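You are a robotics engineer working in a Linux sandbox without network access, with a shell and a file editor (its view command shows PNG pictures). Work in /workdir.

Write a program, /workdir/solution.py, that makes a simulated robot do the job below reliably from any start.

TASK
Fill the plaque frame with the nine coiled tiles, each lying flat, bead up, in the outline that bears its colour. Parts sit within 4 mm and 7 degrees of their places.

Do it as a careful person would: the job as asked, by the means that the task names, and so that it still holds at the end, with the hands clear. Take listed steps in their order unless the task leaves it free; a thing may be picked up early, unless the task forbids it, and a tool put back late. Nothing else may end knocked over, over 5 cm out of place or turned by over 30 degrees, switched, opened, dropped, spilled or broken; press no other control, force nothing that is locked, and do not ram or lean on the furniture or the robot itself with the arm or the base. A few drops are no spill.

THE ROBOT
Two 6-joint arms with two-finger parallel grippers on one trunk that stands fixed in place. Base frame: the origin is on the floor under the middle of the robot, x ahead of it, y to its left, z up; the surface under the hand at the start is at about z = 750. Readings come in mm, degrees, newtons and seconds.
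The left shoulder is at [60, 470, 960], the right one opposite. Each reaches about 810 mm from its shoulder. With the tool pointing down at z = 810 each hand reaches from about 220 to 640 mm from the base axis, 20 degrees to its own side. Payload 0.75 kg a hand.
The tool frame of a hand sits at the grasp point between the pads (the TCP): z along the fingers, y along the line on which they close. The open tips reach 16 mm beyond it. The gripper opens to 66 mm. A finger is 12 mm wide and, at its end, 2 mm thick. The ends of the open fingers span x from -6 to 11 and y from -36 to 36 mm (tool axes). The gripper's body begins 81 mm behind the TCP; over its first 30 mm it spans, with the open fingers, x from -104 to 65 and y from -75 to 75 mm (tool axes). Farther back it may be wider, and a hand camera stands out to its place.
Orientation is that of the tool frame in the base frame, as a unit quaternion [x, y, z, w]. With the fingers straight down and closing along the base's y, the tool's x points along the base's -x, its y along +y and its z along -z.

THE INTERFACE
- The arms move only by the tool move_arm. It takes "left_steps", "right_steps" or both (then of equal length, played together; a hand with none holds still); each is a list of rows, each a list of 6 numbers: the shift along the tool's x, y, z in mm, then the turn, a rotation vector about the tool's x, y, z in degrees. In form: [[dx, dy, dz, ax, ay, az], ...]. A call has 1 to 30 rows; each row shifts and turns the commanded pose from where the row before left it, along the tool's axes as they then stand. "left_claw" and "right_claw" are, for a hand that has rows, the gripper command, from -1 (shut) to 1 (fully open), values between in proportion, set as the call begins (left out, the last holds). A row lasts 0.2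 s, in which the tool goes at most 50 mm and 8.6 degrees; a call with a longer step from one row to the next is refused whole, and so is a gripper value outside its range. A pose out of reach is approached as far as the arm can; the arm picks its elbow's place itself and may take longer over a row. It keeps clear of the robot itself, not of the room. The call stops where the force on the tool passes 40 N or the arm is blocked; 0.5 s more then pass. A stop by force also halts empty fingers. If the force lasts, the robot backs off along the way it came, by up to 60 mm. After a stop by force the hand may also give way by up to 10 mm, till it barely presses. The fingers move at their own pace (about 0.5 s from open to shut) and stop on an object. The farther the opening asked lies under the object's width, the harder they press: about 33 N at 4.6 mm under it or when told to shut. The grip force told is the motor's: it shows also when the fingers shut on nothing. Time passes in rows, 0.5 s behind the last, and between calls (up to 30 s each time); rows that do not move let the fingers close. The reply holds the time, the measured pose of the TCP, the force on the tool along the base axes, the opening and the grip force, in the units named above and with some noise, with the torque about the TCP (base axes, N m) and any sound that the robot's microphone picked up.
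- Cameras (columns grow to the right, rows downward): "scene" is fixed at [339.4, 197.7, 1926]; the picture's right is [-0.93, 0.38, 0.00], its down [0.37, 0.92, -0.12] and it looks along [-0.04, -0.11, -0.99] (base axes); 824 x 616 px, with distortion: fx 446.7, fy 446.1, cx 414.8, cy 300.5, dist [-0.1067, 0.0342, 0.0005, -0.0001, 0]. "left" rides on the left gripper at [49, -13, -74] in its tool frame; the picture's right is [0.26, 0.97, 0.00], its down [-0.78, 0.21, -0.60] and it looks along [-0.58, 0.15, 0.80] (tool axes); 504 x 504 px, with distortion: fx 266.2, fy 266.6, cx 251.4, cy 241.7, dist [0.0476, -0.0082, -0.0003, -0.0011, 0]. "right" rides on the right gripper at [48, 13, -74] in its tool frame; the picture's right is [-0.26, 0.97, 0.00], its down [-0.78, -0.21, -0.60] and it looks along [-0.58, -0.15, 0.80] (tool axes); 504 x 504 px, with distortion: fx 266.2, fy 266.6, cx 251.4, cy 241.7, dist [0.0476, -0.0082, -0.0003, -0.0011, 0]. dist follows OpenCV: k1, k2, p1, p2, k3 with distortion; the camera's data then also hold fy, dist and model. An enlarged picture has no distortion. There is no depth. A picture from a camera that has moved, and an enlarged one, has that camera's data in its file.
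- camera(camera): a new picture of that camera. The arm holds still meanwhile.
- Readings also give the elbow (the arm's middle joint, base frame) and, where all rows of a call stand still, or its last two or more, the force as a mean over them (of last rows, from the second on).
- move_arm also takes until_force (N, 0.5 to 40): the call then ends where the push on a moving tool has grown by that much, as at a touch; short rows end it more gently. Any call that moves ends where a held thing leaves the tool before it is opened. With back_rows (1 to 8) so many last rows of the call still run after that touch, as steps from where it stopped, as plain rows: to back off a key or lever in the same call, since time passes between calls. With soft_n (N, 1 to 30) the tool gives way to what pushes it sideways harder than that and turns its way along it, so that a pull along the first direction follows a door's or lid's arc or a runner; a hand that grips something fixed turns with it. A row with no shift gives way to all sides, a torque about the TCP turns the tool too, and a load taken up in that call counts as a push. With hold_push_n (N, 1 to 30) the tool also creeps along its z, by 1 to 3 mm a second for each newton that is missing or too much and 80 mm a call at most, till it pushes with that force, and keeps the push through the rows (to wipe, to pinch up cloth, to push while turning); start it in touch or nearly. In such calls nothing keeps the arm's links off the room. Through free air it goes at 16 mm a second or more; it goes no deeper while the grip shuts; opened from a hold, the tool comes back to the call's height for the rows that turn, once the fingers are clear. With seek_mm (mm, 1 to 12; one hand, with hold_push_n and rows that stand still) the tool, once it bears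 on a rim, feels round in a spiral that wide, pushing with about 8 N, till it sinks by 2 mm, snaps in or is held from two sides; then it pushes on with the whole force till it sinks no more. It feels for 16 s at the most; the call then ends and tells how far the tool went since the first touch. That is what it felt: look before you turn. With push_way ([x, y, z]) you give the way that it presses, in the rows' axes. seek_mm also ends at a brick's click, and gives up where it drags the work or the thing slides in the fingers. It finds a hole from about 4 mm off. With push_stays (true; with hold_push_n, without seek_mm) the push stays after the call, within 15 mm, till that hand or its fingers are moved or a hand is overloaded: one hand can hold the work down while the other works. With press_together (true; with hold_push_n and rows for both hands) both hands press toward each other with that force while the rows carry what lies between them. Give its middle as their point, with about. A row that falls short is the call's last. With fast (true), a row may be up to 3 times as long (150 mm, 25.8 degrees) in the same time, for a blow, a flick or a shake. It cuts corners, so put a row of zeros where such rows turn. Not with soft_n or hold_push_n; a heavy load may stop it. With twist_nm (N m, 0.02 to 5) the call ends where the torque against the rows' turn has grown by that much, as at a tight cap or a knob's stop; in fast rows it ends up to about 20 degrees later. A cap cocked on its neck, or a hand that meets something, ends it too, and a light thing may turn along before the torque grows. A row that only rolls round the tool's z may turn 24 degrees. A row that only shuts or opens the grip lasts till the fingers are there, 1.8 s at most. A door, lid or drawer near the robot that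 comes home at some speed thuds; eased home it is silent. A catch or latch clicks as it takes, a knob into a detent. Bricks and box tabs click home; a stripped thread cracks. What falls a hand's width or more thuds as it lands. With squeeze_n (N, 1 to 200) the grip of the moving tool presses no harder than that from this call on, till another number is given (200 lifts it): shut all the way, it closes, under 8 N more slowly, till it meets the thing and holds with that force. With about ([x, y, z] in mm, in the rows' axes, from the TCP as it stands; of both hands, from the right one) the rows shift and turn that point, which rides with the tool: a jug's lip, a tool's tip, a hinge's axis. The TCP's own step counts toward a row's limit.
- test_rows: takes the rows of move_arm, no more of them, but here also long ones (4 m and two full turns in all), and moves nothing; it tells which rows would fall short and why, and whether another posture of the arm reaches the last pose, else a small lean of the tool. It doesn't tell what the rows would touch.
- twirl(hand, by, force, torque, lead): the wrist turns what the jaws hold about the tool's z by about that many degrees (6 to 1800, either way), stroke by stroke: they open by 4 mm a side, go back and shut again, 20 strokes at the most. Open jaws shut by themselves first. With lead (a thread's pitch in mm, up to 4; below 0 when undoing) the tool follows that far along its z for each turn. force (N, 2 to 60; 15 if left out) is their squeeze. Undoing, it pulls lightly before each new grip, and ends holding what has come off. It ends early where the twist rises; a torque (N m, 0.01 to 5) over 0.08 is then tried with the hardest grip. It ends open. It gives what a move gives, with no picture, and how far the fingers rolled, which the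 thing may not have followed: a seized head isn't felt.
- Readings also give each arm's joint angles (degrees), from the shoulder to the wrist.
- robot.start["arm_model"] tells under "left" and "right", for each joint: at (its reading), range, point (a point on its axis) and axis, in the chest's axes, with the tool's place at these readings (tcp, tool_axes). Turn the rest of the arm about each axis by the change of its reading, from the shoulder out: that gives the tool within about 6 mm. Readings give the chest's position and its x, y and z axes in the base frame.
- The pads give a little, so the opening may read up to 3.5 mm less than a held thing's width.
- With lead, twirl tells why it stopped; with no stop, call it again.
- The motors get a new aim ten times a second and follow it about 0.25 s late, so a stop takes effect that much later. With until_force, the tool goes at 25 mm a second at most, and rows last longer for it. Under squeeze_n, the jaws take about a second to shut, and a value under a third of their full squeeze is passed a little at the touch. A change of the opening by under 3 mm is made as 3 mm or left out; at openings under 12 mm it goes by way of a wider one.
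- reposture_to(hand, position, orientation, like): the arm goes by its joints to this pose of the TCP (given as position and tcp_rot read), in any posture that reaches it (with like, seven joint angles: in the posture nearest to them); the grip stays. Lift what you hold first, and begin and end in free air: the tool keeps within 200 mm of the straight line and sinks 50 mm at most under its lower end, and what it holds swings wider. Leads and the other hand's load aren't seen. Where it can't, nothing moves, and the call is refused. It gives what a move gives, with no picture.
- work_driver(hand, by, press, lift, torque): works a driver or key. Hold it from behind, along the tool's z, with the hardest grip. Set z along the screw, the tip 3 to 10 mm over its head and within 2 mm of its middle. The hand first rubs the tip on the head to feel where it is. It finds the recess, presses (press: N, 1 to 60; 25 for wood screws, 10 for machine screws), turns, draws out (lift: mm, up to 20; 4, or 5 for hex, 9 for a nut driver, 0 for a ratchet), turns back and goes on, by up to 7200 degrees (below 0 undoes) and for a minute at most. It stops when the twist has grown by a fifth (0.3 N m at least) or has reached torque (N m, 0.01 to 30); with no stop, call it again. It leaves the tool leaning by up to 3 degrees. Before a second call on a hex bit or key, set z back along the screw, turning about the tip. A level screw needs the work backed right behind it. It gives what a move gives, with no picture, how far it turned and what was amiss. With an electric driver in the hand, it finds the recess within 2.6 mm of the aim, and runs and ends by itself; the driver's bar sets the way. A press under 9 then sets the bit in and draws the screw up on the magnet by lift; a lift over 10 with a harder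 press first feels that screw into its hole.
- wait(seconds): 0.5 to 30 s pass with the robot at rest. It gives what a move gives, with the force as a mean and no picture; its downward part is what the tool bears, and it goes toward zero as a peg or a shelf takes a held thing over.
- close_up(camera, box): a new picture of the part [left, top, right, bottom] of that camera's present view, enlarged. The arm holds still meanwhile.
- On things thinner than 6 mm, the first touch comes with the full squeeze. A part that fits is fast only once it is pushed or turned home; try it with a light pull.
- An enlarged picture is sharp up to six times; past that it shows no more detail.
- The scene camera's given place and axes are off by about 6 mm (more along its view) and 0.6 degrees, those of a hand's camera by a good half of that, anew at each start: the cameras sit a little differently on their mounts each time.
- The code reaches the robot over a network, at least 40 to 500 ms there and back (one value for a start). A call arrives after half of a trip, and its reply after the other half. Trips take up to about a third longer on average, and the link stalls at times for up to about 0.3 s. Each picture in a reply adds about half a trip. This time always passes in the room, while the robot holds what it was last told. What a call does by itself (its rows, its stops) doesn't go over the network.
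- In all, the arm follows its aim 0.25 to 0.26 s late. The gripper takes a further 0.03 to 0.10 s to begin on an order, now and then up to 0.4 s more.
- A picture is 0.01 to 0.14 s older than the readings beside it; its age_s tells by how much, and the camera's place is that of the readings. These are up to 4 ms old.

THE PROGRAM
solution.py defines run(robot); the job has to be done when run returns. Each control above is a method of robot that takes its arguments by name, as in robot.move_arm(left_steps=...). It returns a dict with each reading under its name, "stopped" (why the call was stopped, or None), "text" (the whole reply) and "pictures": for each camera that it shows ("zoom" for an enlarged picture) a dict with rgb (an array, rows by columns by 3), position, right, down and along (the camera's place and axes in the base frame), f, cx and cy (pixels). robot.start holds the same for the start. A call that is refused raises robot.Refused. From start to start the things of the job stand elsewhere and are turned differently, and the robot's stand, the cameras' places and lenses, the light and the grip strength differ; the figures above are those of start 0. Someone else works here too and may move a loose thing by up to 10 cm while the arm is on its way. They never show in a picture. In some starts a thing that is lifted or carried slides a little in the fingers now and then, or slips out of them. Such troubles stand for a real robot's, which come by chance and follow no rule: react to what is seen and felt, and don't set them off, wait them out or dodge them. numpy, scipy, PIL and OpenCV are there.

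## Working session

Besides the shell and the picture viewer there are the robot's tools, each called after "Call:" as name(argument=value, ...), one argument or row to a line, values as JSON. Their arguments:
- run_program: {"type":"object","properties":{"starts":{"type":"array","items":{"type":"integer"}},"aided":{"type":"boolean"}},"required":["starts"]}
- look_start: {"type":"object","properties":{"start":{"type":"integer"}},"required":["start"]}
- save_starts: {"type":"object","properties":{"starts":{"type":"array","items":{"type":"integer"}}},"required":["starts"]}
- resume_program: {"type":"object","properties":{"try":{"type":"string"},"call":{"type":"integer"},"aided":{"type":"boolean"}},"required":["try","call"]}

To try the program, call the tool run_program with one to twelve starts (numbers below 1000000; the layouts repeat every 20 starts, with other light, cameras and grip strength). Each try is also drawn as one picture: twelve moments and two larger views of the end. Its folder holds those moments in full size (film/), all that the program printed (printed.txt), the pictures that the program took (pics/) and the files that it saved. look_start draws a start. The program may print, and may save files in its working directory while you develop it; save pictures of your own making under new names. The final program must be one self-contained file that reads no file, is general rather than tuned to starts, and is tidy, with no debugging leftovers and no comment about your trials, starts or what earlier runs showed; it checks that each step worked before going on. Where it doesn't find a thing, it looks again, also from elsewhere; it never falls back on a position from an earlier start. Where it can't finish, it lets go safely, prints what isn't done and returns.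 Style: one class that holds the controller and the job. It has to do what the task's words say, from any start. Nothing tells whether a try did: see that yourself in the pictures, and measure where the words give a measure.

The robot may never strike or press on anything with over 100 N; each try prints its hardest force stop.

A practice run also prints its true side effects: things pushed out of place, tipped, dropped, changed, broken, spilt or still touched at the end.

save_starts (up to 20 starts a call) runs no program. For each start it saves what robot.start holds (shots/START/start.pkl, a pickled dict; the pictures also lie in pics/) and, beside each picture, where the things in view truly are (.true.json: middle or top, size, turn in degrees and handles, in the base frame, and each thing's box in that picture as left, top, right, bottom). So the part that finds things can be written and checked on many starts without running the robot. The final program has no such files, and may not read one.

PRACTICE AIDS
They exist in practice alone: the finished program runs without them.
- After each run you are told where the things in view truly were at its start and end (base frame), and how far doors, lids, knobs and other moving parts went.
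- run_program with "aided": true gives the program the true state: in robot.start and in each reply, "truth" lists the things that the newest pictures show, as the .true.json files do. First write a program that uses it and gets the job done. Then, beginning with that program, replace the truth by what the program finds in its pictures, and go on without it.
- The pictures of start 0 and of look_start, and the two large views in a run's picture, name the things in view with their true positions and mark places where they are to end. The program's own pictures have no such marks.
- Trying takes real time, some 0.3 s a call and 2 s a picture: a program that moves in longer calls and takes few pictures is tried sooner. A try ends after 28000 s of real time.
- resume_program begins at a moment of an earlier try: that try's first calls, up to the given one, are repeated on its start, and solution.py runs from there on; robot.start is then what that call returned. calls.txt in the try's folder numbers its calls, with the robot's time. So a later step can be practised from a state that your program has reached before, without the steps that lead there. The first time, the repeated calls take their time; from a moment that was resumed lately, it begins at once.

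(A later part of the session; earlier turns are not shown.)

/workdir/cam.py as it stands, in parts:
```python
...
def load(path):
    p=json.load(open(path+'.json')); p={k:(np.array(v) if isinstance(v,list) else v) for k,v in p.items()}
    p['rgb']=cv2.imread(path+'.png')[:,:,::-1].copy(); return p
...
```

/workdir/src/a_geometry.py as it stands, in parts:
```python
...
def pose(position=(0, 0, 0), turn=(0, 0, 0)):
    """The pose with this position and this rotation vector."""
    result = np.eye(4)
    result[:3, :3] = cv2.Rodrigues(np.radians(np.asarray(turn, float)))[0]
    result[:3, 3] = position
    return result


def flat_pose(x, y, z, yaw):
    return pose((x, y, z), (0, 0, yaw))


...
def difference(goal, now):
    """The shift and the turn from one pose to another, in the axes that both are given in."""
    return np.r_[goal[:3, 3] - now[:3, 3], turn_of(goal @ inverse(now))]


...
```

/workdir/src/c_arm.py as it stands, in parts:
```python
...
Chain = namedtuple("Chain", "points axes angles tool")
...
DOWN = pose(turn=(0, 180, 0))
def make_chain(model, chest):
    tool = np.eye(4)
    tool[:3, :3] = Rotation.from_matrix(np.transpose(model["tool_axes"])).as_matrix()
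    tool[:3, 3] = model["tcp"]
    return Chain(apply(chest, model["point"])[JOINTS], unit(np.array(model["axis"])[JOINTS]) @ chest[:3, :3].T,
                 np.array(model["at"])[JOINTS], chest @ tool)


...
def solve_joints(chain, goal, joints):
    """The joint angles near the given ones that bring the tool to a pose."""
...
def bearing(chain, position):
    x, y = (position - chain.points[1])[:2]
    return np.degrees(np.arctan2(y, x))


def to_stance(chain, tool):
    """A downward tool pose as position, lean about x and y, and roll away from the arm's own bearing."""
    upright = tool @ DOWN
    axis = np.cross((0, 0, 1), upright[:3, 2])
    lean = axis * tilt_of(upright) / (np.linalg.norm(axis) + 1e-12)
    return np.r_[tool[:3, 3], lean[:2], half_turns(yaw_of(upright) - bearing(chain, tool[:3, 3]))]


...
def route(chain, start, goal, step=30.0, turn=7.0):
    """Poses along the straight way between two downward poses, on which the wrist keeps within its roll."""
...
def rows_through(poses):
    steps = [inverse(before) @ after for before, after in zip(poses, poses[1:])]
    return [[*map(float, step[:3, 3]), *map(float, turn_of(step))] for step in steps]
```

```bash
cd /workdir; cat > t5.py <<'EOF'
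from lib import *
import sys
ch,L=pickle.load(open(f'runs/006_start1/log.pkl','rb')); ch=Chain(**ch)
for tag,t,q,c,C,T,raw,f in L:
    if tag[0]=='still' or (tag[0]=='joint' and tag[1] in(0,1,3)) or (tag[0]=='cart' and tag[1]==0): print(tag[1:],raw,(q-raw).round(2),difference(T,C))
EOF
python3 t5.py
```

```text
(0,) [43.4 30.2 88.1  0.  62.1  3.3] [-0.03 -0.1   0.12 -0.01 -0.13  0.04] [-2.    0.7  -2.3   0.19  0.18  0.01]
(1,) [43.4 30.2 88.1  0.  62.1  3.3] [-0.05 -0.04  0.07  0.04 -0.03 -0.01] [-2.1   0.8  -2.5   0.23  0.28  0.01]
(2,) [43.4 30.2 88.1  0.  62.1  3.3] [-0.04 -0.04  0.1   0.04 -0.07  0.  ] [-2.2   0.8  -2.7   0.23  0.28  0.01]
(3,) [43.4 30.2 88.2  0.  62.1  3.3] [-0.06 -0.   -0.01  0.04 -0.09 -0.02] [-2.    0.9  -2.9   0.23  0.28  0.01]
(4,) [43.4 30.2 88.2  0.  62.1  3.3] [-0.08  0.05 -0.07  0.09  0.02 -0.07] [-2.1   1.   -3.1   0.26  0.39  0.01]
(0, 0) [44.6 30.2 88.2  0.  62.1  3.5] [-0.05  0.06 -0.02 -0.02  0.01  0.04] [-1.88  1.6  -3.4   0.38  0.35  0.3 ]
(0, 1) [44.6 30.3 88.2  0.  62.1  3.6] [ 0.07  0.02  0.06 -0.14 -0.08  0.11] [-2.14  1.75 -4.2   0.48  0.31  0.36]
(0, 2) [44.6 30.4 88.2  0.  62.3  3.3] [ 0.03 -0.06  0.06 -0.03 -0.1   0.07] [-2.29  2.6  -4.4   0.56  0.52  0.16]
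(0, 3) [44.6 30.4 88.2  0.  62.3  3.3] [ 0.03 -0.04  0.05 -0.03 -0.1   0.08] [-1.95  2.85 -4.5   0.56  0.52  0.22]
(0, 4) [44.7 30.4 88.2  0.  62.3  3.3] [ 0.03  0.1  -0.08 -0.1   0.04  0.1 ] [-2.01  2.79 -5.    0.71  0.59  0.17]
(0, 5) [44.7 30.5 88.2  0.  62.3  3.3] [ 0.04  0.01 -0.1  -0.1   0.05  0.1 ] [-1.66  3.04 -5.    0.71  0.59  0.23]
(0, 6) [44.8 30.5 88.1  0.  62.3  3.3] [-0.    0.04 -0.01 -0.1   0.03  0.12] [-1.62  2.99 -5.2   0.71  0.59  0.25]
(0, 7) [44.8 30.5 88.1  0.  62.4  3.3] [ 0.03  0.02 -0.02 -0.09 -0.04  0.16] [-1.47  3.13 -5.    0.71  0.59  0.31]
(0, 8) [44.8 30.5 88.1  0.  62.4  3.3] [ 0.04  0.03 -0.05 -0.09 -0.03  0.17] [-1.13  3.38 -5.    0.71  0.59  0.37]
(0, 9) [44.9 30.5 88.1  0.  62.4  3.3] [-0.01  0.03 -0.04 -0.09 -0.03  0.11] [-1.08  3.42 -5.    0.71  0.59  0.33]
(0, 10) [45.  30.5 88.1  0.  62.4  3.3] [ 0.    0.04 -0.04 -0.1  -0.04 -0.04] [-1.33  3.17 -5.1   0.71  0.59  0.13]
(0, 11) [45.1 30.5 88.1  0.  62.4  3.3] [ 0.    0.04  0.02 -0.09 -0.11 -0.04] [-1.69  3.02 -5.4   0.72  0.59  0.08]
(0, 12) [45.3 30.5 88.1  0.  62.4  3.3] [-0.    0.05 -0.03 -0.09 -0.06  0.04] [-2.34  2.16 -5.2   0.72  0.58  0.04]
(0, 13) [45.3 30.5 88.1  0.  62.4  3.3] [ 0.03  0.06 -0.03 -0.09 -0.07  0.08] [-2.19  2.3  -5.3   0.72  0.58  0.1 ]
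(1, 0) [45.3 31.7 88.1  0.  62.2  3.3] [ 0.04 -0.03  0.01 -0.02 -0.05  0.01] [-2.01  1.7  -4.26  0.47  0.43  0.06]
(1, 1) [45.3 31.7 88.1  0.  62.2  3.3] [ 0.04 -0.02  0.02 -0.02 -0.07  0.01] [-1.92  1.61 -3.87  0.43  0.39  0.06]
(1, 2) [45.3 31.7 88.1  0.  62.2  3.3] [ 0.02  0.05 -0.08  0.03  0.07 -0.03] [-1.83  1.52 -3.49  0.43  0.45  0.06]
(1, 3) [45.3 31.7 88.1  0.  62.1  3.3] [ 0.01 -0.04  0.1   0.05 -0.18 -0.  ] [-1.54  1.23 -3.1   0.19  0.24  0.1 ]
(1, 4) [45.3 31.7 88.1  0.  62.1  3.3] [ 0.04  0.07 -0.05 -0.02  0.01  0.01] [-1.45  1.14 -2.81  0.3   0.26  0.06]
(1, 5) [45.3 31.7 88.1  0.  61.9  3.3] [-0.01  0.05  0.07  0.04 -0.03 -0.07] [-1.06  1.05 -2.73  0.11  0.15  0.06]
(1, 6) [45.3 32.2 88.1  0.  62.3  3.3] [ 0.04  0.01 -0.01 -0.11 -0.    0.05] [-2.37  2.46 -5.54  0.74  0.59  0.05]
(1, 7) [45.3 32.2 88.1  0.  62.3  3.3] [ 0.04  0.01 -0.01 -0.11 -0.    0.05] [-2.28  2.37 -5.06  0.7   0.55  0.05]
(1, 8) [45.3 32.2 88.1  0.  62.3  3.3] [ 0.04  0.02 -0.01 -0.11 -0.01  0.05] [-2.19  2.27 -4.67  0.66  0.5   0.05]
(1, 9) [45.3 32.2 88.1  0.  62.3  3.3] [ 0.04  0.03 -0.   -0.11 -0.03  0.05] [-2.1   2.18 -4.29  0.61  0.46  0.05]
(1, 10) [45.3 32.2 88.1  0.  62.1  3.3] [ 0.01  0.03  0.04 -0.04 -0.02 -0.  ] [-1.71  1.79 -4.    0.42  0.35  0.05]
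(1, 11) [45.3 32.3 88.1  0.  62.1  3.3] [ 0.05  0.06 -0.08 -0.11  0.12  0.06] [-1.71  1.7  -4.02  0.53  0.38  0.05]
(1, 12) [45.3 32.5 88.1  0.  62.1  3.3] [ 0.04  0.01  0.07 -0.05 -0.07  0.03] [-2.12  1.9  -5.43  0.53  0.44  0.05]
(1, 13) [45.3 32.5 88.1  0.  62.1  3.3] [ 0.04  0.02  0.07 -0.05 -0.09  0.03] [-2.03  1.81 -5.05  0.48  0.4   0.05]
(3, 0) [45.3 32.7 90.1  1.  61.9  3.3] [ 0.    0.    0.02 -0.02 -0.04 -0.17] [-0.93  2.21 -6.    0.57  0.23 -0.22]
(3, 1) [45.3 32.7 90.1  1.  61.9  3.3] [ 0.01  0.    0.05 -0.02 -0.06 -0.16] [-0.9   2.34 -6.1   0.61  0.19 -0.26]
(3, 2) [45.3 32.7 90.1  1.  61.9  3.3] [-0.01  0.05 -0.01  0.03  0.05 -0.21] [-0.87  2.57 -6.21  0.69  0.26 -0.29]
(3, 3) [45.3 32.7 90.1  1.4 62.1  3.1] [ 0.04  0.04  0.02 -0.02 -0.05 -0.03] [-2.14  2.   -6.21  0.59  0.52 -0.2 ]
(3, 4) [45.3 32.7 90.1  1.4 62.1  3.1] [ 0.04  0.04  0.02 -0.02 -0.05 -0.03] [-2.01  2.14 -6.22  0.63  0.49 -0.24]
(3, 5) [45.3 32.7 90.1  1.4 62.1  3.1] [ 0.04  0.05  0.02 -0.02 -0.06 -0.03] [-1.88  2.27 -6.32  0.66  0.45 -0.27]
(3, 6) [45.3 32.7 90.1  1.4 62.1  3.1] [ 0.02  0.11 -0.08  0.03  0.09 -0.07] [-1.75  2.4  -6.32  0.74  0.52 -0.3 ]
(3, 7) [45.3 32.7 90.1  1.8 61.9  3.1] [-0.01  0.03  0.03  0.06 -0.04 -0.07] [-1.92  1.33 -6.23  0.32  0.53 -0.06]
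(3, 8) [45.3 32.7 90.1  1.9 61.9  3.1] [ 0.01  0.02  0.07 -0.03 -0.07 -0.06] [-1.99  1.46 -6.33  0.35  0.5  -0.09]
(3, 9) [45.3 32.7 90.1  1.9 62.1  3.1] [ 0.01  0.11 -0.06 -0.05  0.02 -0.04] [-2.16  1.9  -6.44  0.57  0.64 -0.13]
(3, 10) [45.3 32.8 90.1  1.9 62.1  3.1] [ 0.04  0.01 -0.03 -0.05 -0.   -0.02] [-2.23  1.93 -6.54  0.61  0.6  -0.16]
(3, 11) [45.3 32.8 90.1  1.8 62.1  3.1] [ 0.01  0.07 -0.14  0.1   0.15 -0.06] [-2.1   2.06 -6.55  0.69  0.67 -0.19]
(3, 12) [45.3 32.8 90.1  1.8 62.1  3.2] [ 0.02  0.06 -0.09  0.1   0.11 -0.16] [-2.07  2.29 -6.65  0.72  0.64 -0.22]
(3, 13) [45.3 32.8 90.1  1.8 62.1  3.2] [ 0.02  0.07 -0.09  0.1   0.1  -0.16] [-1.94  2.43 -6.76  0.76  0.6  -0.26]
(0, 0) [45.2 33.  89.7  1.9 60.5  5.1] [ 0.04  0.   -0.08 -0.01  0.08 -0.05] [-6.28  2.38 -6.17  0.88  0.71 -0.22]
(0, 1) [45.2 33.1 89.4  1.9 60.5  5. ] [-0.01  0.02  0.04 -0.07  0.04  0.04] [-5.43  2.08 -6.37  0.84  0.6  -0.22]
(0, 2) [45.2 33.1 89.4  1.9 60.6  5. ] [-0.01  0.05 -0.   -0.07 -0.05  0.04] [-5.58  1.98 -6.47  0.84  0.6  -0.22]
(0, 3) [45.2 33.2 89.4  1.9 60.6  5. ] [-0.01 -0.02 -0.04 -0.07 -0.03  0.04] [-5.73  1.88 -6.47  0.84  0.6  -0.22]
(0, 4) [45.2 33.2 89.3  1.9 60.6  5. ] [-0.01 -0.01  0.01 -0.07  0.    0.04] [-5.88  1.78 -6.37  0.84  0.6  -0.22]
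(0, 5) [45.1 33.2 89.3  1.9 60.6  5. ] [ 0.04  0.07 -0.09 -0.07  0.02 -0.  ] [-5.63  1.78 -6.57  0.84  0.6  -0.22]
(0, 6) [45.1 33.2 89.2  1.9 60.7  4.9] [ 0.01  0.04  0.   -0.07 -0.04  0.06] [-5.68  1.98 -6.27  0.84  0.6  -0.22]
(0, 7) [45.  33.2 89.2  1.9 60.7  4.9] [ 0.07  0.04 -0.02 -0.08 -0.01  0.02] [-5.63  2.18 -6.17  0.84  0.6  -0.22]
(0, 8) [45.  33.2 89.1  1.9 60.8  4.9] [ 0.03  0.06  0.04 -0.08 -0.09 -0.01] [-5.58  2.28 -6.17  0.84  0.6  -0.22]
(0, 9) [45.  33.3 89.1  1.9 60.8  4.8] [-0.01 -0.02 -0.03 -0.08 -0.05  0.05] [-5.43  2.38 -6.07  0.84  0.6  -0.22]
(0, 10) [45.  33.3 89.1  1.9 60.8  4.8] [-0.01  0.01 -0.07 -0.08 -0.03  0.05] [-5.58  2.28 -6.07  0.84  0.6  -0.22]
(0, 11) [44.9 33.4 89.   1.9 60.8  4.8] [ 0.02  0.04 -0.08 -0.03  0.05 -0.04] [-5.53  2.48 -6.67  0.88  0.71 -0.22]
(0, 12) [44.9 33.4 89.   1.9 60.8  4.8] [-0.    0.07 -0.14 -0.03  0.08 -0.06] [-5.48  2.48 -6.67  0.88  0.71 -0.22]
(0, 13) [44.9 33.4 89.   1.8 60.8  4.8] [-0.03  0.09 -0.16  0.06  0.09 -0.09] [-5.53  2.58 -6.67  0.88  0.71 -0.22]
(0, 14) [44.7 33.4 88.9  1.8 60.8  4.6] [ 0.05  0.06  0.    0.01 -0.05  0.13] [-4.88  3.28 -6.77  0.84  0.6  -0.11]
(0, 15) [44.7 33.6 88.6  1.8 60.8  4.6] [ 0.04  0.05 -0.03  0.    0.09  0.12] [-4.23  2.58 -6.87  0.84  0.6  -0.11]
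```

```bash
cd /workdir; cat > t5.py <<'EOF'
from lib import *
import sys
ch,L=pickle.load(open(f'runs/006_start1/log.pkl','rb')); ch=Chain(**ch)
for tag,t,q,c,C,T,raw,f in L:
    if (tag[0]=='cart' and tag[1]>0): print(tag[1:],raw,difference(T,C))
EOF
python3 t5.py
cat > exp1.py <<'EOF'
import pickle
from types import SimpleNamespace
def run(robot):
    st=robot.start; LOG=[]
    h='left'; chain=make_chain(st['arm_model'][h],pose(st['chest position']))
    def readpose(r):
        T=np.eye(4); T[:3,:3]=Rotation.from_quat(r[h+'_tcp_rot']).as_matrix(); T[:3,3]=r[h+'_position']; return T
    S=SimpleNamespace(cmd=readpose(st),T=readpose(st))
    def send(tag,poses,G=None,**kw):
        for i in range(0,len(poses),30):
            part=poses[i:i+30]; r=robot.move_arm(left_steps=rows_through([S.cmd]+part),**kw); S.cmd=part[-1]
        S.T=readpose(r); LOG.append((tag,r['clock'],S.cmd,S.T,G))
    def moved(T,d):
        R=pose(turn=d[3:])@T; R[:3,3]=T[:3,3]+d[:3]; return R
    T=readpose(st); T=flat_pose(*T[:3,3],0)@DOWN
    r=robot.reposture_to(hand=h,position=list(map(float,T[:3,3])),orientation=[0,1,0,0],like=st[h+'_joint angles']); S.cmd=T
    rng=np.random.default_rng(0)
    for k in range(24):
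        G=pose((rng.uniform(340,490),rng.uniform(40,230),812),(*rng.normal(0,3,2),0))@flat_pose(0,0,0,rng.uniform(-150,60))@DOWN
        send(('travel',k),route(chain,S.cmd,pose((0,0,70))@G)); send(('hover',k),route(chain,S.cmd,pose((0,0,30))@G),G)
        mode=k%3
        for i in range(14):
            m=difference(G,S.T); hgt=-m[2]
            if hgt<0.7: break
            d=m.copy(); d[2]=-min(hgt,max(hgt*(0.4 if mode!=1 else 0.3),1.5))
            if hgt<10 or np.linalg.norm(d[3:])<0.5: d[3:]=0
            if mode==2 and hgt<10: d[:2]*=0.6
            n=1 if mode!=1 else 2
            send(('glide',k,i),[moved(S.cmd,d*(j+1)/n) for j in range(n)],G)
        send(('down',k),[pose((0,0,-2))@S.cmd,pose((0,0,-4))@S.cmd],G)
        send(('down2',k),[pose((0,0,-3))@S.cmd,pose((0,0,-6))@S.cmd],G)
        send(('up',k),route(chain,S.cmd,pose((0,0,70))@G))
    pickle.dump((chain._asdict(),LOG),open('log.pkl','wb'))
EOF
cat src/a_geometry.py src/c_arm.py exp1.py > solution.py
```

```text
(1, 0) [44.4 33.6 88.8  1.8 60.8  4.3] [-2.83 -0.37 -7.47  0.88  0.71 -0.11]
(1, 1) [44.4 33.6 88.8  1.8 60.8  4.3] [-2.83 -0.42 -7.57  0.88  0.71 -0.11]
(1, 2) [44.4 33.6 89.1  1.8 60.6  4.3] [-3.93  0.33 -8.67  0.92  0.82 -0.11]
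(1, 3) [44.4 33.6 89.1  1.8 60.6  4.3] [-3.93  0.18 -8.77  0.92  0.82 -0.11]
(1, 4) [44.4 33.6 89.2  1.8 60.6  4.3] [-4.03  0.03 -8.87  0.92  0.82 -0.11]
(1, 5) [44.3 33.6 89.3  1.8 60.5  4.2] [-4.03  0.28 -9.47  1.06  0.89 -0.12]
(1, 6) [44.3 33.6 89.3  1.8 60.5  4.2] [-4.13  0.13 -9.57  1.06  0.89 -0.12]
(1, 7) [44.3 33.6 89.5  1.8 60.5  4.2] [ -4.63   0.88 -10.17   1.06   0.89  -0.12]
(1, 8) [44.1 33.6 89.5  1.8 60.5  4.1] [ -3.63   1.83 -10.27   1.06   0.89  -0.12]
(1, 9) [44.1 33.5 89.5  1.8 60.4  4. ] [ -3.63   1.68 -10.27   1.06   0.89  -0.12]
(1, 10) [44.1 33.5 89.8  1.8 60.4  4. ] [ -4.83   2.13 -11.37   1.14   1.1   -0.12]
(1, 11) [44.1 33.5 89.8  1.8 60.3  4. ] [ -4.83   1.98 -11.37   1.14   1.1   -0.12]
(1, 12) [44.1 33.5 89.9  1.8 60.3  4. ] [ -4.93   1.83 -11.37   1.14   1.1   -0.12]
(1, 13) [44.1 33.5 89.9  1.8 60.3  4. ] [ -4.73   1.88 -11.37   1.14   1.1   -0.12]
(1, 14) [44.  33.5 89.9  1.8 60.3  3.9] [ -4.43   2.03 -11.37   1.14   1.1   -0.12]
(1, 15) [44.  33.5 90.   1.8 60.2  3.9] [ -4.33   2.28 -11.67   1.14   1.1   -0.12]
(2, 0) [43.9 33.5 90.1  1.8 59.7  3.7] [-2.43  1.78 -6.82  0.88  0.71 -0.22]
(2, 1) [43.9 33.5 90.1  1.8 59.5  3.7] [-2.23  1.58 -6.67  0.69  0.53 -0.11]
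(2, 2) [43.9 33.5 90.1  1.8 59.5  3.7] [-2.23  1.68 -6.52  0.84  0.6  -0.11]
(2, 3) [43.9 33.5 90.1  1.8 59.5  3.7] [-2.23  1.68 -6.27  0.84  0.6  -0.11]
(2, 4) [43.9 33.5 90.1  1.8 59.4  3.7] [-2.23  1.18 -6.12  0.69  0.53 -0.11]
(2, 5) [43.9 33.5 90.2  1.8 59.4  3.7] [-2.33  1.28 -5.97  0.69  0.53 -0.11]
(2, 6) [43.9 33.5 90.2  1.8 59.4  3.7] [-2.33  1.38 -5.92  0.69  0.53 -0.11]
(2, 7) [43.9 33.5 90.2  1.8 59.2  3.7] [-2.03  1.08 -5.77  0.69  0.53 -0.11]
(2, 8) [43.9 33.5 90.2  1.8 59.2  3.7] [-2.13  1.48 -5.72  0.69  0.53 -0.11]
(2, 9) [43.9 33.5 90.3  1.8 59.2  3.7] [-2.23  1.68 -5.67  0.69  0.53 -0.11]
(2, 10) [43.8 33.5 90.3  1.8 59.2  3.7] [-2.53  1.98 -5.72  0.69  0.53 -0.11]
(2, 11) [43.8 33.5 90.4  1.8 59.2  3.7] [-2.63  2.08 -5.77  0.69  0.53 -0.11]
(2, 12) [43.8 33.5 90.4  1.8 59.1  3.7] [-2.63  2.08 -5.62  0.69  0.53 -0.11]
(2, 13) [43.8 33.5 90.4  1.8 59.1  3.7] [-2.73  2.18 -5.47  0.69  0.53 -0.11]
(2, 14) [43.8 33.5 90.4  1.8 59.1  3.7] [-2.73  2.28 -5.32  0.69  0.53 -0.11]
(2, 15) [43.8 33.5 90.4  1.8 59.   3.7] [-2.43  1.88 -5.17  0.66  0.42 -0.11]
```

Call:
run_program(
  starts=[1],
  aided=true,
)

```text
start 1: the program ran to its end; ended at 267 s after 249 calls; force stops 0; side effects: none; picture: runs/007_start1/film.png
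truly, at the start (base frame, mm): plaque frame middle [435.0, 90.0, 758.0], turned -90.0 degrees; coiled tile middle [495.0, 527.0, 770.0], turned -79.0 degrees; coiled tile middle [355.0, -361.0, 770.0], turned 129.0 degrees; coiled tile middle [471.0, 276.0, 770.0], turned -102.0 degrees; coiled tile middle [461.0, -88.0, 770.0], turned 167.0 degrees; coiled tile middle [373.0, 417.0, 770.0], turned 55.0 degrees; coiled tile middle [351.0, -243.0, 770.0], turned -88.0 degrees; coiled tile middle [334.0, 298.0, 770.0], turned 110.0 degrees; coiled tile middle [489.0, -234.0, 770.0], turned -7.0 degrees; coiled tile middle [500.0, 447.0, 770.0], turned -178.0 degrees; tile board middle [417.0, -203.0, 754.0], turned -86.0 degrees; flat glue brush middle [595.0, 620.0, 755.0], turned -92.0 degrees; tile board middle [426.0, 382.0, 754.0], turned -92.0 degrees; flat paint brush middle [650.0, 630.0, 755.0], turned -86.0 degrees; fully wound handle middle [635.0, -305.0, 754.0], turned -22.0 degrees; bare cardboard vase middle [665.0, 470.0, 825.0], turned -90.0 degrees
truly, at the end (base frame, mm): plaque frame middle [435.0, 90.0, 758.0], turned -90.0 degrees; coiled tile middle [495.0, 527.0, 770.0], turned -79.0 degrees; coiled tile middle [355.0, -361.0, 770.0], turned 129.0 degrees; coiled tile middle [471.0, 276.0, 770.0], turned -102.0 degrees; coiled tile middle [461.0, -88.0, 770.0], turned 167.0 degrees; coiled tile middle [373.0, 417.0, 770.0], turned 55.0 degrees; coiled tile middle [351.0, -243.0, 770.0], turned -88.0 degrees; coiled tile middle [334.0, 298.0, 770.0], turned 110.0 degrees; coiled tile middle [489.0, -234.0, 770.0], turned -7.0 degrees; coiled tile middle [500.0, 447.0, 770.0], turned -178.0 degrees; tile board middle [426.0, 382.0, 754.0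], turned -92.0 degrees; black ribbon middle [567.0, 102.0, 751.0], its own corners [[547.0, 312.0, 751.0], [547.0, -102.0, 751.0], [617.0, -177.0, 751.0], [588.0, 402.0, 751.0]], 100% lying open; cardboard base panel middle [635.0, 250.0, 752.0], turned -87.0 degrees; tile board middle [417.0, -203.0, 754.0], turned -86.0 degrees; bare cardboard frame middle [630.0, 75.0, 752.0], turned -95.0 degrees; loaded glue stick middle [725.0, 199.0, 883.0], slid to 0.0 (shut -28.0, open 72.0)
truly, parts that move: loaded glue stick slides from -28 (shut) to 72 (open) mm: 0 at the start, 0 to 0 on the way, 0 at the end; glue gun trigger turns from 0 (shut) to 20 (open) degrees: -0 at the start, -0 to -0 on the way, -0 at the end
```

```bash
cd /workdir; cat > t5.py <<'EOF'
from lib import *
import sys
ch,L=pickle.load(open(sorted(glob.glob('runs/*_start1/log.pkl'))[-1],'rb')); ch=Chain(**ch)
for mode in range(3):
  for k in range(mode,24,3):
    o=[]
    for tag,t,C,T,G in L:
        if tag[1]==k and G is not None:
            d=difference(T,G); b=np.radians(bearing(ch,G[:3,3])); r=d[0]*np.cos(b)+d[1]*np.sin(b); tg=-d[0]*np.sin(b)+d[1]*np.cos(b)
            o.append('%.0f:%.1f,%.1f'%(d[2],r,tg))
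    print(mode,' '.join(o),d[3:])
EOF
python3 t5.py
```

```text
0 28:-1.2,-0.1 16:-0.4,-0.4 10:0.1,-0.1 6:-0.6,-0.4 4:-0.3,-0.1 -1:-1.4,0.1 -4:-1.0,-0.1 -10:-0.2,-0.1 [ 0.07  0.28 -0.05]
0 29:-0.1,-0.7 17:0.5,-0.6 11:-0.4,0.4 6:-0.2,0.6 4:-0.2,0.6 2:-0.9,0.4 -1:-1.3,0.7 -4:-0.5,0.6 -10:1.1,0.6 [0.23 0.25 0.05]
0 28:-0.6,-0.0 17:-0.2,0.1 10:-0.8,0.1 4:-1.5,0.2 0:-2.4,0.2 -5:-2.6,0.2 -10:-2.1,0.4 [0.53 0.55 0.15]
0 16:-3.6,-1.1 2:-2.3,0.5 8:1.1,0.5 5:0.9,0.3 0:-0.3,0.4 -4:-1.2,0.8 -8:-0.7,0.7 [0.07 0.12 0.27]
0 21:-0.7,2.2 13:0.3,0.9 6:-0.3,0.3 2:-0.8,0.1 -0:-1.2,-1.2 -2:0.5,-1.5 -8:0.4,-1.6 [ 0.24  0.41 -0.11]
0 19:-1.5,1.8 11:-1.0,0.7 6:-1.6,0.7 2:-2.2,0.4 0:0.3,0.2 -2:1.0,0.1 -7:3.3,-0.7 [0.37 0.46 0.15]
0 20:2.2,2.0 10:-1.4,1.4 6:-1.4,1.0 2:-2.0,-0.2 -1:-2.2,-0.7 -5:-1.6,-1.0 -9:-0.0,-0.7 [-0.03  0.38  0.05]
0 19:-1.3,0.3 11:-1.3,0.7 9:0.9,0.6 4:-0.5,0.7 2:-0.3,0.4 -0:-1.1,-0.0 -5:-0.2,-0.7 -11:-0.4,-0.8 [0.12 0.08 0.18]
1 28:-0.2,1.1 20:-1.1,0.5 11:-1.3,0.6 8:0.7,-0.2 7:0.6,-0.4 6:0.9,-0.2 3:-1.0,-0.6 -1:-1.5,-0.4 -2:-0.3,-0.5 -8:-0.4,-0.6 [-0.3  -0.04 -0.06]
1 29:-0.2,1.6 19:-0.9,1.0 14:-0.3,1.1 8:-0.9,-0.4 6:-0.5,-0.7 5:0.1,-0.5 4:0.9,-0.5 2:0.7,-0.6 -0:-0.2,-0.7 -3:0.1,-0.4 -9:0.3,-0.4 [-0.04 -0.1  -0.09]
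1 30:-0.6,2.9 20:-0.2,-0.8 14:-0.3,-0.9 8:-1.1,-0.8 3:-1.4,-0.6 2:-1.5,-0.7 -0:-0.7,0.6 -5:0.1,1.2 -9:0.9,1.3 [ 0.5   0.44 -0.2 ]
1 20:-2.3,2.1 10:-2.5,0.9 5:-1.1,-0.4 4:0.9,-0.4 4:1.1,-0.4 2:1.4,-0.2 -3:-1.3,-0.4 -4:-0.1,-0.4 -6:0.9,-0.3 [-0.02  0.14 -0.28]
1 18:-0.4,1.4 12:-0.9,1.3 6:-2.6,0.9 3:-0.2,-0.2 2:0.5,-0.2 1:0.7,-0.3 1:1.4,-0.1 -1:0.6,0.0 -5:-0.3,-0.2 -8:0.2,-0.2 [ 0.1   0.22 -0.04]
1 19:1.1,-2.3 13:-0.4,0.3 9:-1.1,0.5 6:-1.7,0.4 0:-2.9,0.4 -3:-2.3,0.4 -7:-0.1,0.4 [0.35 0.54 0.  ]
1 18:0.3,0.5 0:-3.2,1.7 -5:-3.6,1.8 -11:-4.1,1.8 [ 0.86  0.78 -0.17]
1 18:-1.2,2.2 10:-1.7,2.2 7:0.9,-0.9 4:0.2,-0.8 2:-0.8,-0.9 1:-1.6,-0.8 -2:-1.6,-0.8 -6:-1.3,-0.9 -10:-0.3,-0.6 [0.09 0.23 0.  ]
2 25:-2.2,1.0 14:-1.3,1.0 9:1.4,0.0 4:-0.3,-0.9 4:0.2,-1.0 2:-0.0,-1.1 1:0.4,-1.0 -0:0.4,-1.0 -3:0.3,-0.8 -9:0.2,-0.6 [-0.22 -0.47 -0.1 ]
2 30:1.8,-0.9 16:-1.2,0.0 10:-0.5,-0.1 6:-0.5,-0.1 3:-0.7,-0.2 1:-0.1,0.6 1:0.1,0.6 -0:0.0,0.6 -4:0.4,1.6 -10:0.5,1.5 [ 0.16 -0.17 -0.14]
2 26:-0.5,0.9 15:-0.9,0.7 10:-0.4,0.8 5:-1.0,0.8 4:-0.2,0.7 2:-1.0,-0.4 -2:-1.8,-0.5 -4:-0.4,-0.3 -9:0.3,-0.5 [0.17 0.21 0.13]
2 21:-2.7,2.2 10:-3.6,1.7 5:-2.5,-0.2 3:-1.3,-0.5 0:-0.2,-1.1 -3:1.3,-1.3 -8:2.3,-1.1 [0.59 0.64 0.  ]
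2 19:-1.2,0.6 11:-1.5,0.7 6:-0.3,1.2 3:0.3,0.5 2:0.1,0.0 1:0.3,-0.2 -1:0.4,-0.3 -3:1.6,-0.3 -9:1.3,-0.5 [-0.11 -0.11  0.46]
2 21:-0.2,1.3 12:0.1,1.7 6:-0.4,0.1 4:0.1,0.1 2:-0.0,0.1 0:-0.5,0.2 -4:-0.2,-0.2 -10:-0.6,-0.1 [-0.09 -0.32  0.23]
2 21:0.5,3.5 11:-0.1,0.1 7:-0.3,0.3 3:-0.6,0.0 2:-0.1,-0.2 0:-0.7,-1.3 -5:-0.7,-1.4 -11:0.0,-1.4 [-0.35 -0.17 -0.01]
2 18:1.8,0.7 10:-0.7,0.7 6:-0.5,0.9 3:-0.7,0.4 2:-0.2,0.3 2:0.3,0.2 1:-0.1,-1.0 0:-0.2,-1.1 -5:-0.3,-1.1 -10:0.7,-1.2 [ 0.3   0.01 -0.07]
```

```bash
cd /workdir; cat > t5.py <<'EOF'
from lib import *
import sys
ch,L=pickle.load(open('runs/007_start1/log.pkl','rb')); ch=Chain(**ch)
q=np.array([40,30,88,0,62,0.])
for k in range(24):
    o=[]
    for tag,t,C,T,G in L:
        if tag[1]==k:
            q0=np.array([-bearing(ch,T[:3,3]),30,88,0,62,to_stance(ch,T)[5]]); q=solve_joints(ch,T,q0); c=solve_joints(ch,C,q); l=c-q
            o.append('%.1f/%.1f/%.1f'%tuple(l[[1,2,4]]))
    if k in (0,1,5,7,8,9,10,11,12,13,19,23): print(k,q[:5].round(),' '.join(o))
EOF
python3 t5.py; sed -n '88,104p' runs/007_start1/calls.txt | cut -c1-200
```

```text
0 [46. 44. 60. -1. 80.] 0.0/-1.9/0.8 -0.3/0.1/-0.3 -0.2/-0.0/-0.2 -0.2/0.0/-0.3 -0.1/-0.4/0.0 -0.1/-0.4/-0.1 -0.3/-0.6/0.0 -0.3/-0.4/-0.2 -0.4/-0.2/-0.2 -2.4/-0.7/0.3
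1 [38. 40. 68. -3. 75.] -2.3/0.2/-0.1 -0.4/0.2/-0.2 -0.1/-0.2/-0.0 -0.3/-0.2/-0.1 -0.5/0.0/-0.3 -0.4/0.2/-0.4 -0.4/0.4/-0.5 -0.4/0.2/-0.4 -0.5/-0.2/-0.2 -0.2/-0.1/-0.1 -0.2/-0.1/-0.2 -2.1/-1.2/0.5
5 [ 35.  18. 104.   2.  57.] -1.6/0.1/-0.2 -0.5/1.0/-1.0 -0.4/0.4/-0.3 -0.3/0.3/-0.3 -0.2/0.2/-0.3 -0.4/0.3/-0.5 -0.4/0.2/-0.3 -0.2/0.1/-0.3 -0.3/0.1/-0.2 -0.4/0.3/-0.4 -0.4/0.4/-0.6 -1.5/-1.3/0.9
7 [45. 31. 84.  2. 69.] -2.0/0.4/-0.6 -0.2/0.4/-0.7 -0.2/0.3/-0.6 -0.3/0.2/-0.4 -0.5/0.3/-0.8 -0.5/-0.1/-0.4 -0.3/-0.5/-0.4 -0.4/-0.6/-0.4 -0.6/-0.3/-0.4 -0.5/-0.1/-0.6 -2.0/-1.1/0.4
8 [46. 44. 62. -1. 82.] -0.2/-1.5/0.7 -0.5/0.2/-0.2 -0.4/-0.1/0.0 -0.4/-0.0/-0.2 -0.5/-0.1/-0.3 -0.3/-0.1/-0.3 -0.2/-0.4/-0.2 -0.4/-0.5/-0.3 -0.4/-0.2/-0.4 -0.3/-0.2/-0.2 -2.3/-0.3/-0.2
9 [ 43.  66.  18.  -0. 105.] 3.0/-7.7/3.9 -1.6/0.3/-0.3 -2.5/0.4/-0.4 -1.3/-0.4/-0.1 -1.6/0.4/-0.4 -2.1/0.7/-0.5 -1.7/-0.1/-0.1 -1.7/0.2/-0.3 1.7/-6.3/3.9
10 [43. 50. 52.  2. 82.] -2.3/-1.3/1.3 -0.4/-1.3/1.4 -0.8/-1.4/1.0 -0.7/-1.8/1.3 -0.7/-1.7/1.4 -0.9/-1.0/1.0 -1.1/-0.8/1.1 -1.3/-1.1/1.4 -1.0/-0.9/1.3 -0.9/-0.6/1.0 -2.2/-2.0/1.8
11 [50. 28. 91. -5. 63.] -2.5/-0.7/1.4 -0.5/-1.0/1.3 -0.6/-1.5/1.3 -0.7/-1.6/1.2 -0.8/-1.6/1.2 -0.9/-1.5/1.2 -1.0/-1.2/1.2 -1.0/-1.0/1.1 -2.4/-1.7/1.8
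12 [51. 43. 65. -5. 78.] -0.8/-1.7/1.5 -0.8/-0.4/0.8 -0.8/-0.2/0.7 -1.0/-0.2/0.8 -1.1/-0.2/0.7 -1.1/-0.5/0.9 -1.0/-0.2/0.8 -1.0/-0.3/0.9 -2.7/-1.6/1.7
13 [46. 51. 50. -1. 86.] -0.5/-2.4/2.1 -1.0/-0.5/1.2 -0.8/-0.9/1.4 -1.0/-1.0/1.0 -0.8/-1.6/1.6 -0.9/-1.3/1.4 -1.1/-0.9/1.1 -1.2/-0.3/0.8 -1.6/0.2/0.6 -1.2/-0.4/0.9 -0.8/-0.8/1.3 -2.5/-1.7/1.5
19 [44. 64. 22. -2. 98.] 0.3/-4.0/2.4 -1.7/1.0/0.0 -2.8/0.8/0.1 -2.5/-0.0/0.8 -2.4/-0.1/0.8 -0.2/-3.8/2.7
23 [34. 26. 94.  5. 65.] -2.8/-0.0/1.1 -1.6/0.1/1.3 -1.6/-0.0/1.4 -1.5/-0.1/1.5 -1.6/-0.0/1.2 -1.6/0.0/1.1 -1.4/-0.1/1.4 -1.3/-0.2/1.4 -1.2/-0.2/1.3 -1.5/0.0/1.1 -1.5/0.2/1.1 -2.5/-1.6/2.0
88 91.4 s move_arm
89 92.4 s move_arm
90 93.4 s move_arm
91 94.6 s move_arm
92 95.5 s move_arm
93 96.5 s move_arm
94 97.3 s move_arm
95 98.1 s move_arm
96 98.8 s move_arm
97 99.6 s move_arm
98 100.4 s move_arm
99 101.2 s move_arm
100 102.1 s move_arm
101 103.1 s move_arm
102 104.3 s move_arm
103 107.7 s move_arm
104 108.7 s move_arm
```

```bash
cd /workdir; cat > t5.py <<'EOF'
from lib import *
import sys
ch,L=pickle.load(open(f'runs/006_start1/log.pkl','rb')); ch=Chain(**ch)
for j in (2,4,5):
  A=np.array([np.r_[c,raw] for tag,t,q,c,C,T,raw,f in L if tag[0] in('joint','pre') and tag[1]==j][:15])
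  print(j,'cmd',A[:,j]); 
  for i in range(6): print('  ',i,A[:,6+i])
EOF
python3 t5.py
```

```text
2 cmd [88.98 89.04 89.1  89.16 89.22 89.28 89.34 89.4  89.46 89.52 89.58 89.64 89.7  89.76 89.82]
   0 [45.3 45.3 45.3 45.3 45.3 45.3 45.3 45.3 45.3 45.3 45.3 45.3 45.3 45.3 45.3]
   1 [32.6 32.6 32.6 32.6 32.6 32.6 32.6 32.6 32.6 32.6 32.6 32.6 32.7 32.7 32.7]
   2 [88.7 88.9 89.  89.  89.3 89.3 89.5 89.6 89.6 89.8 89.8 89.8 89.8 89.9 90.1]
   3 [0. 0. 0. 0. 0. 0. 0. 0. 0. 0. 0. 0. 0. 0. 0.]
   4 [62.1 62.1 62.1 62.1 62.1 62.1 62.1 62.1 62.1 62.  62.  62.  62.  62.  61.9]
   5 [3.3 3.3 3.3 3.3 3.3 3.3 3.3 3.3 3.3 3.3 3.3 3.3 3.3 3.3 3.3]
4 cmd [60.99 60.93 60.87 60.81 60.75 60.69 60.63 60.57 60.51 60.45 60.39 60.33 60.27 60.21 60.15]
   0 [45.3 45.3 45.3 45.3 45.3 45.3 45.4 45.4 45.4 45.4 45.4 45.4 45.4 45.4 45.4]
   1 [32.8 32.8 32.8 32.8 32.8 32.8 32.8 32.8 32.8 32.8 32.8 32.8 32.9 32.9 32.9]
   2 [90.1 90.1 90.1 90.1 90.1 90.1 90.1 90.1 90.1 90.1 90.1 90.1 90.1 90.1 90.1]
   3 [1.9 1.9 1.9 1.9 1.9 1.9 1.9 1.8 1.8 1.8 1.8 1.8 1.9 1.8 1.8]
   4 [61.3 61.  61.  61.  61.  61.  61.  60.9 60.5 60.5 60.4 60.4 60.4 60.4 60.1]
   5 [3.4 3.4 3.4 3.4 3.4 3.4 3.4 3.4 3.4 3.4 3.4 3.4 3.4 3.4 3.4]
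5 cmd [4.4  4.46 4.52 4.58 4.64 4.7  4.76 4.82 4.88 4.94 5.   5.06 5.12 5.18 5.24]
   0 [45.4 45.4 45.4 45.4 45.4 45.4 45.4 45.4 45.4 45.4 45.4 45.4 45.4 45.4 45.4]
   1 [32.9 32.9 32.9 32.9 32.9 32.9 32.9 32.9 32.9 32.9 32.9 32.9 32.9 32.9 32.9]
   2 [90.1 90.1 90.1 90.1 90.1 90.1 90.1 90.1 90.1 90.1 90.1 90.2 90.2 90.2 90.2]
   3 [1.8 1.8 1.9 1.9 1.9 1.9 1.9 1.9 1.9 1.9 1.9 1.9 1.9 1.9 1.9]
   4 [60.1 60.1 60.1 60.1 60.1 60.1 60.1 60.1 60.1 60.1 60.1 60.1 60.1 60.1 60.1]
   5 [4.3 4.3 4.7 4.7 4.7 4.7 4.7 4.7 4.7 5.1 5.1 5.1 5.2 5.2 5.2]
```

```bash
cd /workdir; python3 - <<'EOF'
s=open('exp1.py').read()
i=s.index("    for k in range(24):")
s=s[:i]+'''    for k in range(36):
        while True:
            p=np.array([rng.uniform(300,490),rng.uniform(20,260),815])
            if np.hypot(p[0]-60,p[1]-470)<545: break
        G=pose(p,(*rng.normal(0,2,2),0))@flat_pose(0,0,0,rng.uniform(-150,60))@DOWN
        b=np.radians(bearing(chain,p)); out=np.array([np.cos(b),np.sin(b),0]); side=np.array([-np.sin(b),np.cos(b),0])
        slant=np.array([0,0,1.])+0.37*out+0.3*side
        at=lambda hh: pose(slant*hh)@G
        send(('travel',k),route(chain,S.cmd,at(60))); send(('hover',k),route(chain,S.cmd,at(30)),G)
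        mode=k%3
        for i,hh in enumerate(([18,9,4,0],[12,0],[18,9,0])[mode]):
            d=difference(at(hh),S.T)
            if i>0 or np.linalg.norm(d[3:])<0.5: d[3:]=0
            n=(1,3,int(max(1,-d[2]/1.5)))[mode]
            send(('glide',k,i),[moved(S.cmd,d*(j+1)/n) for j in range(n)],G)
        send(('down',k),[pose((0,0,-z))@S.cmd for z in (3,6,9)],G)
        send(('up',k),route(chain,S.cmd,pose((0,0,70))@G))
    pickle.dump((chain._asdict(),LOG),open('log.pkl','wb'))
'''
open('exp1.py','w').write(s)
EOF
cat src/a_geometry.py src/c_arm.py exp1.py > solution.py
cat > t5.py <<'EOF'
from lib import *
import sys
for f in sorted(glob.glob('runs/*/log.pkl'))[-2:]:
 ch,L=pickle.load(open(f,'rb')); ch=Chain(**ch)
 for mode in range(3):
  A=[]
  for k in range(mode,36,3):
    o=[]
    for tag,t,C,T,G in L:
        if tag[1]==k and G is not None:
            d=difference(T,G); b=np.radians(bearing(ch,G[:3,3])); r=d[0]*np.cos(b)+d[1]*np.sin(b); tg=-d[0]*np.sin(b)+d[1]*np.cos(b)
            hh=[30,*([18,9,4,0],[12,0],[18,9,0])[mode],-9][len(o)]
            o.append((d[2]-hh,r-.37*(d[2]-min(hh,0)),tg-.3*max(hh,0)))
    A.append(np.r_[np.ravel(o),d[3:]])
  A=np.array(A); print(f,mode); print(' mean',A.mean(0).round(1)); print(' sd  ',A.std(0).round(1))
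EOF
```

```text
(no output)
```

Call:
run_program(
  starts=[1,10],
  aided=true,
)

```text
start 1: the program ran to its end; ended at 349 s after 253 calls; force stops 0; side effects: none; picture: runs/008_start1/film.png
truly, at the start (base frame, mm): plaque frame middle [435.0, 90.0, 758.0], turned -90.0 degrees; coiled tile middle [495.0, 527.0, 770.0], turned -79.0 degrees; coiled tile middle [355.0, -361.0, 770.0], turned 129.0 degrees; coiled tile middle [471.0, 276.0, 770.0], turned -102.0 degrees; coiled tile middle [461.0, -88.0, 770.0], turned 167.0 degrees; coiled tile middle [373.0, 417.0, 770.0], turned 55.0 degrees; coiled tile middle [351.0, -243.0, 770.0], turned -88.0 degrees; coiled tile middle [334.0, 298.0, 770.0], turned 110.0 degrees; coiled tile middle [489.0, -234.0, 770.0], turned -7.0 degrees; coiled tile middle [500.0, 447.0, 770.0], turned -178.0 degrees; tile board middle [417.0, -203.0, 754.0], turned -86.0 degrees; flat glue brush middle [595.0, 620.0, 755.0], turned -92.0 degrees; tile board middle [426.0, 382.0, 754.0], turned -92.0 degrees; flat paint brush middle [650.0, 630.0, 755.0], turned -86.0 degrees; fully wound handle middle [635.0, -305.0, 754.0], turned -22.0 degrees; bare cardboard vase middle [665.0, 470.0, 825.0], turned -90.0 degrees
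truly, at the end (base frame, mm): plaque frame middle [435.0, 90.0, 758.0], turned -90.0 degrees; coiled tile middle [495.0, 527.0, 770.0], turned -79.0 degrees; coiled tile middle [355.0, -361.0, 770.0], turned 129.0 degrees; coiled tile middle [471.0, 276.0, 770.0], turned -102.0 degrees; coiled tile middle [461.0, -88.0, 770.0], turned 167.0 degrees; coiled tile middle [373.0, 417.0, 770.0], turned 55.0 degrees; coiled tile middle [351.0, -243.0, 770.0], turned -88.0 degrees; coiled tile middle [489.0, -234.0, 770.0], turned -7.0 degrees; coiled tile middle [500.0, 447.0, 770.0], turned -178.0 degrees; black ribbon middle [567.0, 102.0, 751.0], its own corners [[547.0, 312.0, 751.0], [547.0, -102.0, 751.0], [617.0, -177.0, 751.0], [588.0, 402.0, 751.0]], 100% lying open; bare cardboard frame middle [630.0, 75.0, 752.0], turned -95.0 degrees; tile board middle [417.0, -203.0, 754.0], turned -86.0 degrees; cardboard base panel middle [635.0, 250.0, 752.0], turned -87.0 degrees; bare cardboard frame middle [635.0, -55.0, 752.0], turned -82.0 degrees; tile board middle [426.0, 382.0, 754.0], turned -92.0 degrees; glue gun middle [740.0, 131.0, 827.0], turned -78.0 degrees
truly, parts that move: loaded glue stick slides from -28 (shut) to 72 (open) mm: 0 at the start, 0 to 0 on the way, 0 at the end; glue gun trigger turns from 0 (shut) to 20 (open) degrees: -0 at the start, -0 to -0 on the way, -0 at the end

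start 10: the program ran to its end; ended at 424 s after 253 calls; force stops 0; side effects: none; picture: runs/008_start10/film.png
truly, at the start (base frame, mm): plaque frame middle [335.0, 190.0, 758.0], turned -90.0 degrees; coiled tile middle [256.0, 554.0, 770.0], turned -48.0 degrees; coiled tile middle [251.0, -210.0, 770.0], turned -48.0 degrees; coiled tile middle [376.0, 362.0, 770.0], turned 66.0 degrees; coiled tile middle [432.0, 27.0, 768.0], turned -62.0 degrees; coiled tile middle [263.0, 642.0, 770.0], turned 2.0 degrees; coiled tile middle [417.0, -148.0, 770.0], turned -112.0 degrees; coiled tile middle [246.0, 425.0, 770.0], turned 97.0 degrees; coiled tile middle [278.0, -34.0, 770.0], turned -110.0 degrees; coiled tile middle [406.0, 495.0, 770.0], turned -159.0 degrees; tile board middle [325.0, -108.0, 754.0], turned -90.0 degrees; fully wound handle middle [535.0, -205.0, 754.0], turned -22.0 degrees; loose twine end middle [523.0, -391.0, 752.0]; bare cardboard frame middle [535.0, 45.0, 752.0], turned -82.0 degrees; woven basket middle [680.0, -90.0, 804.0], turned -8.0 degrees; twine rosette middle [615.0, 40.0, 753.0], turned -90.0 degrees
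truly, at the end (base frame, mm): plaque frame middle [281.0, 199.0, 758.0], turned -85.0 degrees; coiled tile middle [256.0, 554.0, 770.0], turned -48.0 degrees; coiled tile middle [251.0, -210.0, 770.0], turned -48.0 degrees; coiled tile middle [376.0, 362.0, 770.0], turned 66.0 degrees; coiled tile middle [432.0, 27.0, 768.0], turned -62.0 degrees; coiled tile middle [263.0, 642.0, 770.0], turned 2.0 degrees; coiled tile middle [417.0, -148.0, 770.0], turned -112.0 degrees; coiled tile middle [246.0, 425.0, 770.0], turned 97.0 degrees; coiled tile middle [278.0, -34.0, 770.0], turned -110.0 degrees; coiled tile middle [406.0, 495.0, 770.0], turned -159.0 degrees; black ribbon middle [467.0, 201.0, 751.0], its own corners [[447.0, 411.0, 751.0], [447.0, -2.0, 751.0], [517.0, -77.0, 751.0], [488.0, 502.0, 751.0]], 100% lying open; bare cardboard frame middle [535.0, 45.0, 752.0], turned -82.0 degrees; bare cardboard frame middle [530.0, 175.0, 752.0], turned -95.0 degrees; tile board middle [325.0, -108.0, 754.0], turned -90.0 degrees; twine rosette middle [615.0, 40.0, 753.0], turned -90.0 degrees; fully wound handle middle [535.0, -205.0, 754.0], turned -22.0 degrees
truly, parts that move: wire stand turns from 105 (shut) to 0 (open) degrees: 0 at the start, 0 to 0 on the way, 0 at the end; glue gun trigger turns from 0 (shut) to 20 (open) degrees: -0 at the start, -0 to -0 on the way, -0 at the end; loaded glue stick slides from -28 (shut) to 72 (open) mm: 0 at the start, 0 to 0 on the way, 0 at the end
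```

```bash
cd /workdir; python3 t5.py
```

```text
runs/008_start1/log.pkl 0
 mean [-6.5 -1.8  1.2 -2.1 -0.  -0.2  0.9  0.4  0.3  0.1  0.1  0.3  0.7 -0.2  0.   3.8 -0.7 -0.1 -0.2 -0.3  0.1]
 sd   [6.4 1.1 1.  3.3 0.7 0.9 1.4 0.6 0.9 0.9 0.8 0.6 1.3 0.5 0.6 4.7 0.5 0.4 0.3 0.4 0.2]
runs/008_start1/log.pkl 1
 mean [-5.6 -0.8  1.3 -2.1 -0.3  0.6  0.3 -0.2 -0.1  3.1 -0.6 -0.6 -0.1 -0.2  0.1]
 sd   [5.8 1.3 1.1 3.5 0.9 1.1 1.6 0.8 0.7 3.7 1.  0.6 0.3 0.4 0.1]
runs/008_start1/log.pkl 2
 mean [-6.5 -0.9  1.2 -3.2  0.1  0.9  0.6 -0.5 -0.   1.5  0.1 -0.   4.4 -0.4 -0.4 -0.1 -0.2  0. ]
 sd   [5.7 1.7 1.  4.4 0.6 1.2 1.5 0.8 0.7 1.6 0.5 0.7 3.9 0.7 0.8 0.3 0.3 0.2]
runs/008_start10/log.pkl 0
 mean [-8.5  0.5  1.6 -2.3  0.3  0.2  0.7 -0.2  0.   0.9  0.1  0.   0.8 -0.   0.2  3.2 -0.6 -0.1 -0.2 -0.2  0.1]
 sd   [6.7 1.2 1.  3.8 0.6 0.7 0.7 0.4 0.5 1.  0.6 0.3 1.1 0.5 0.4 4.  0.7 0.3 0.4 0.4 0.1]
runs/008_start10/log.pkl 1
 mean [-7.3  0.6  1.8 -2.5  0.1  0.4  0.8 -0.2 -0.   3.6 -0.5 -0.2 -0.1 -0.1  0.1]
 sd   [6.2 1.4 1.  3.1 0.5 0.8 1.3 0.5 0.6 4.  0.8 0.5 0.2 0.3 0.1]
runs/008_start10/log.pkl 2
 mean [-8.9  1.1  1.8 -4.4  0.5  0.5  0.5 -0.2 -0.   1.  -0.2 -0.   4.6 -0.8 -0.2 -0.  -0.   0.1]
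 sd   [5.8 1.1 0.8 3.6 0.7 0.8 1.2 0.5 0.6 1.2 0.7 0.6 3.5 0.9 0.5 0.2 0.3 0.1]
```

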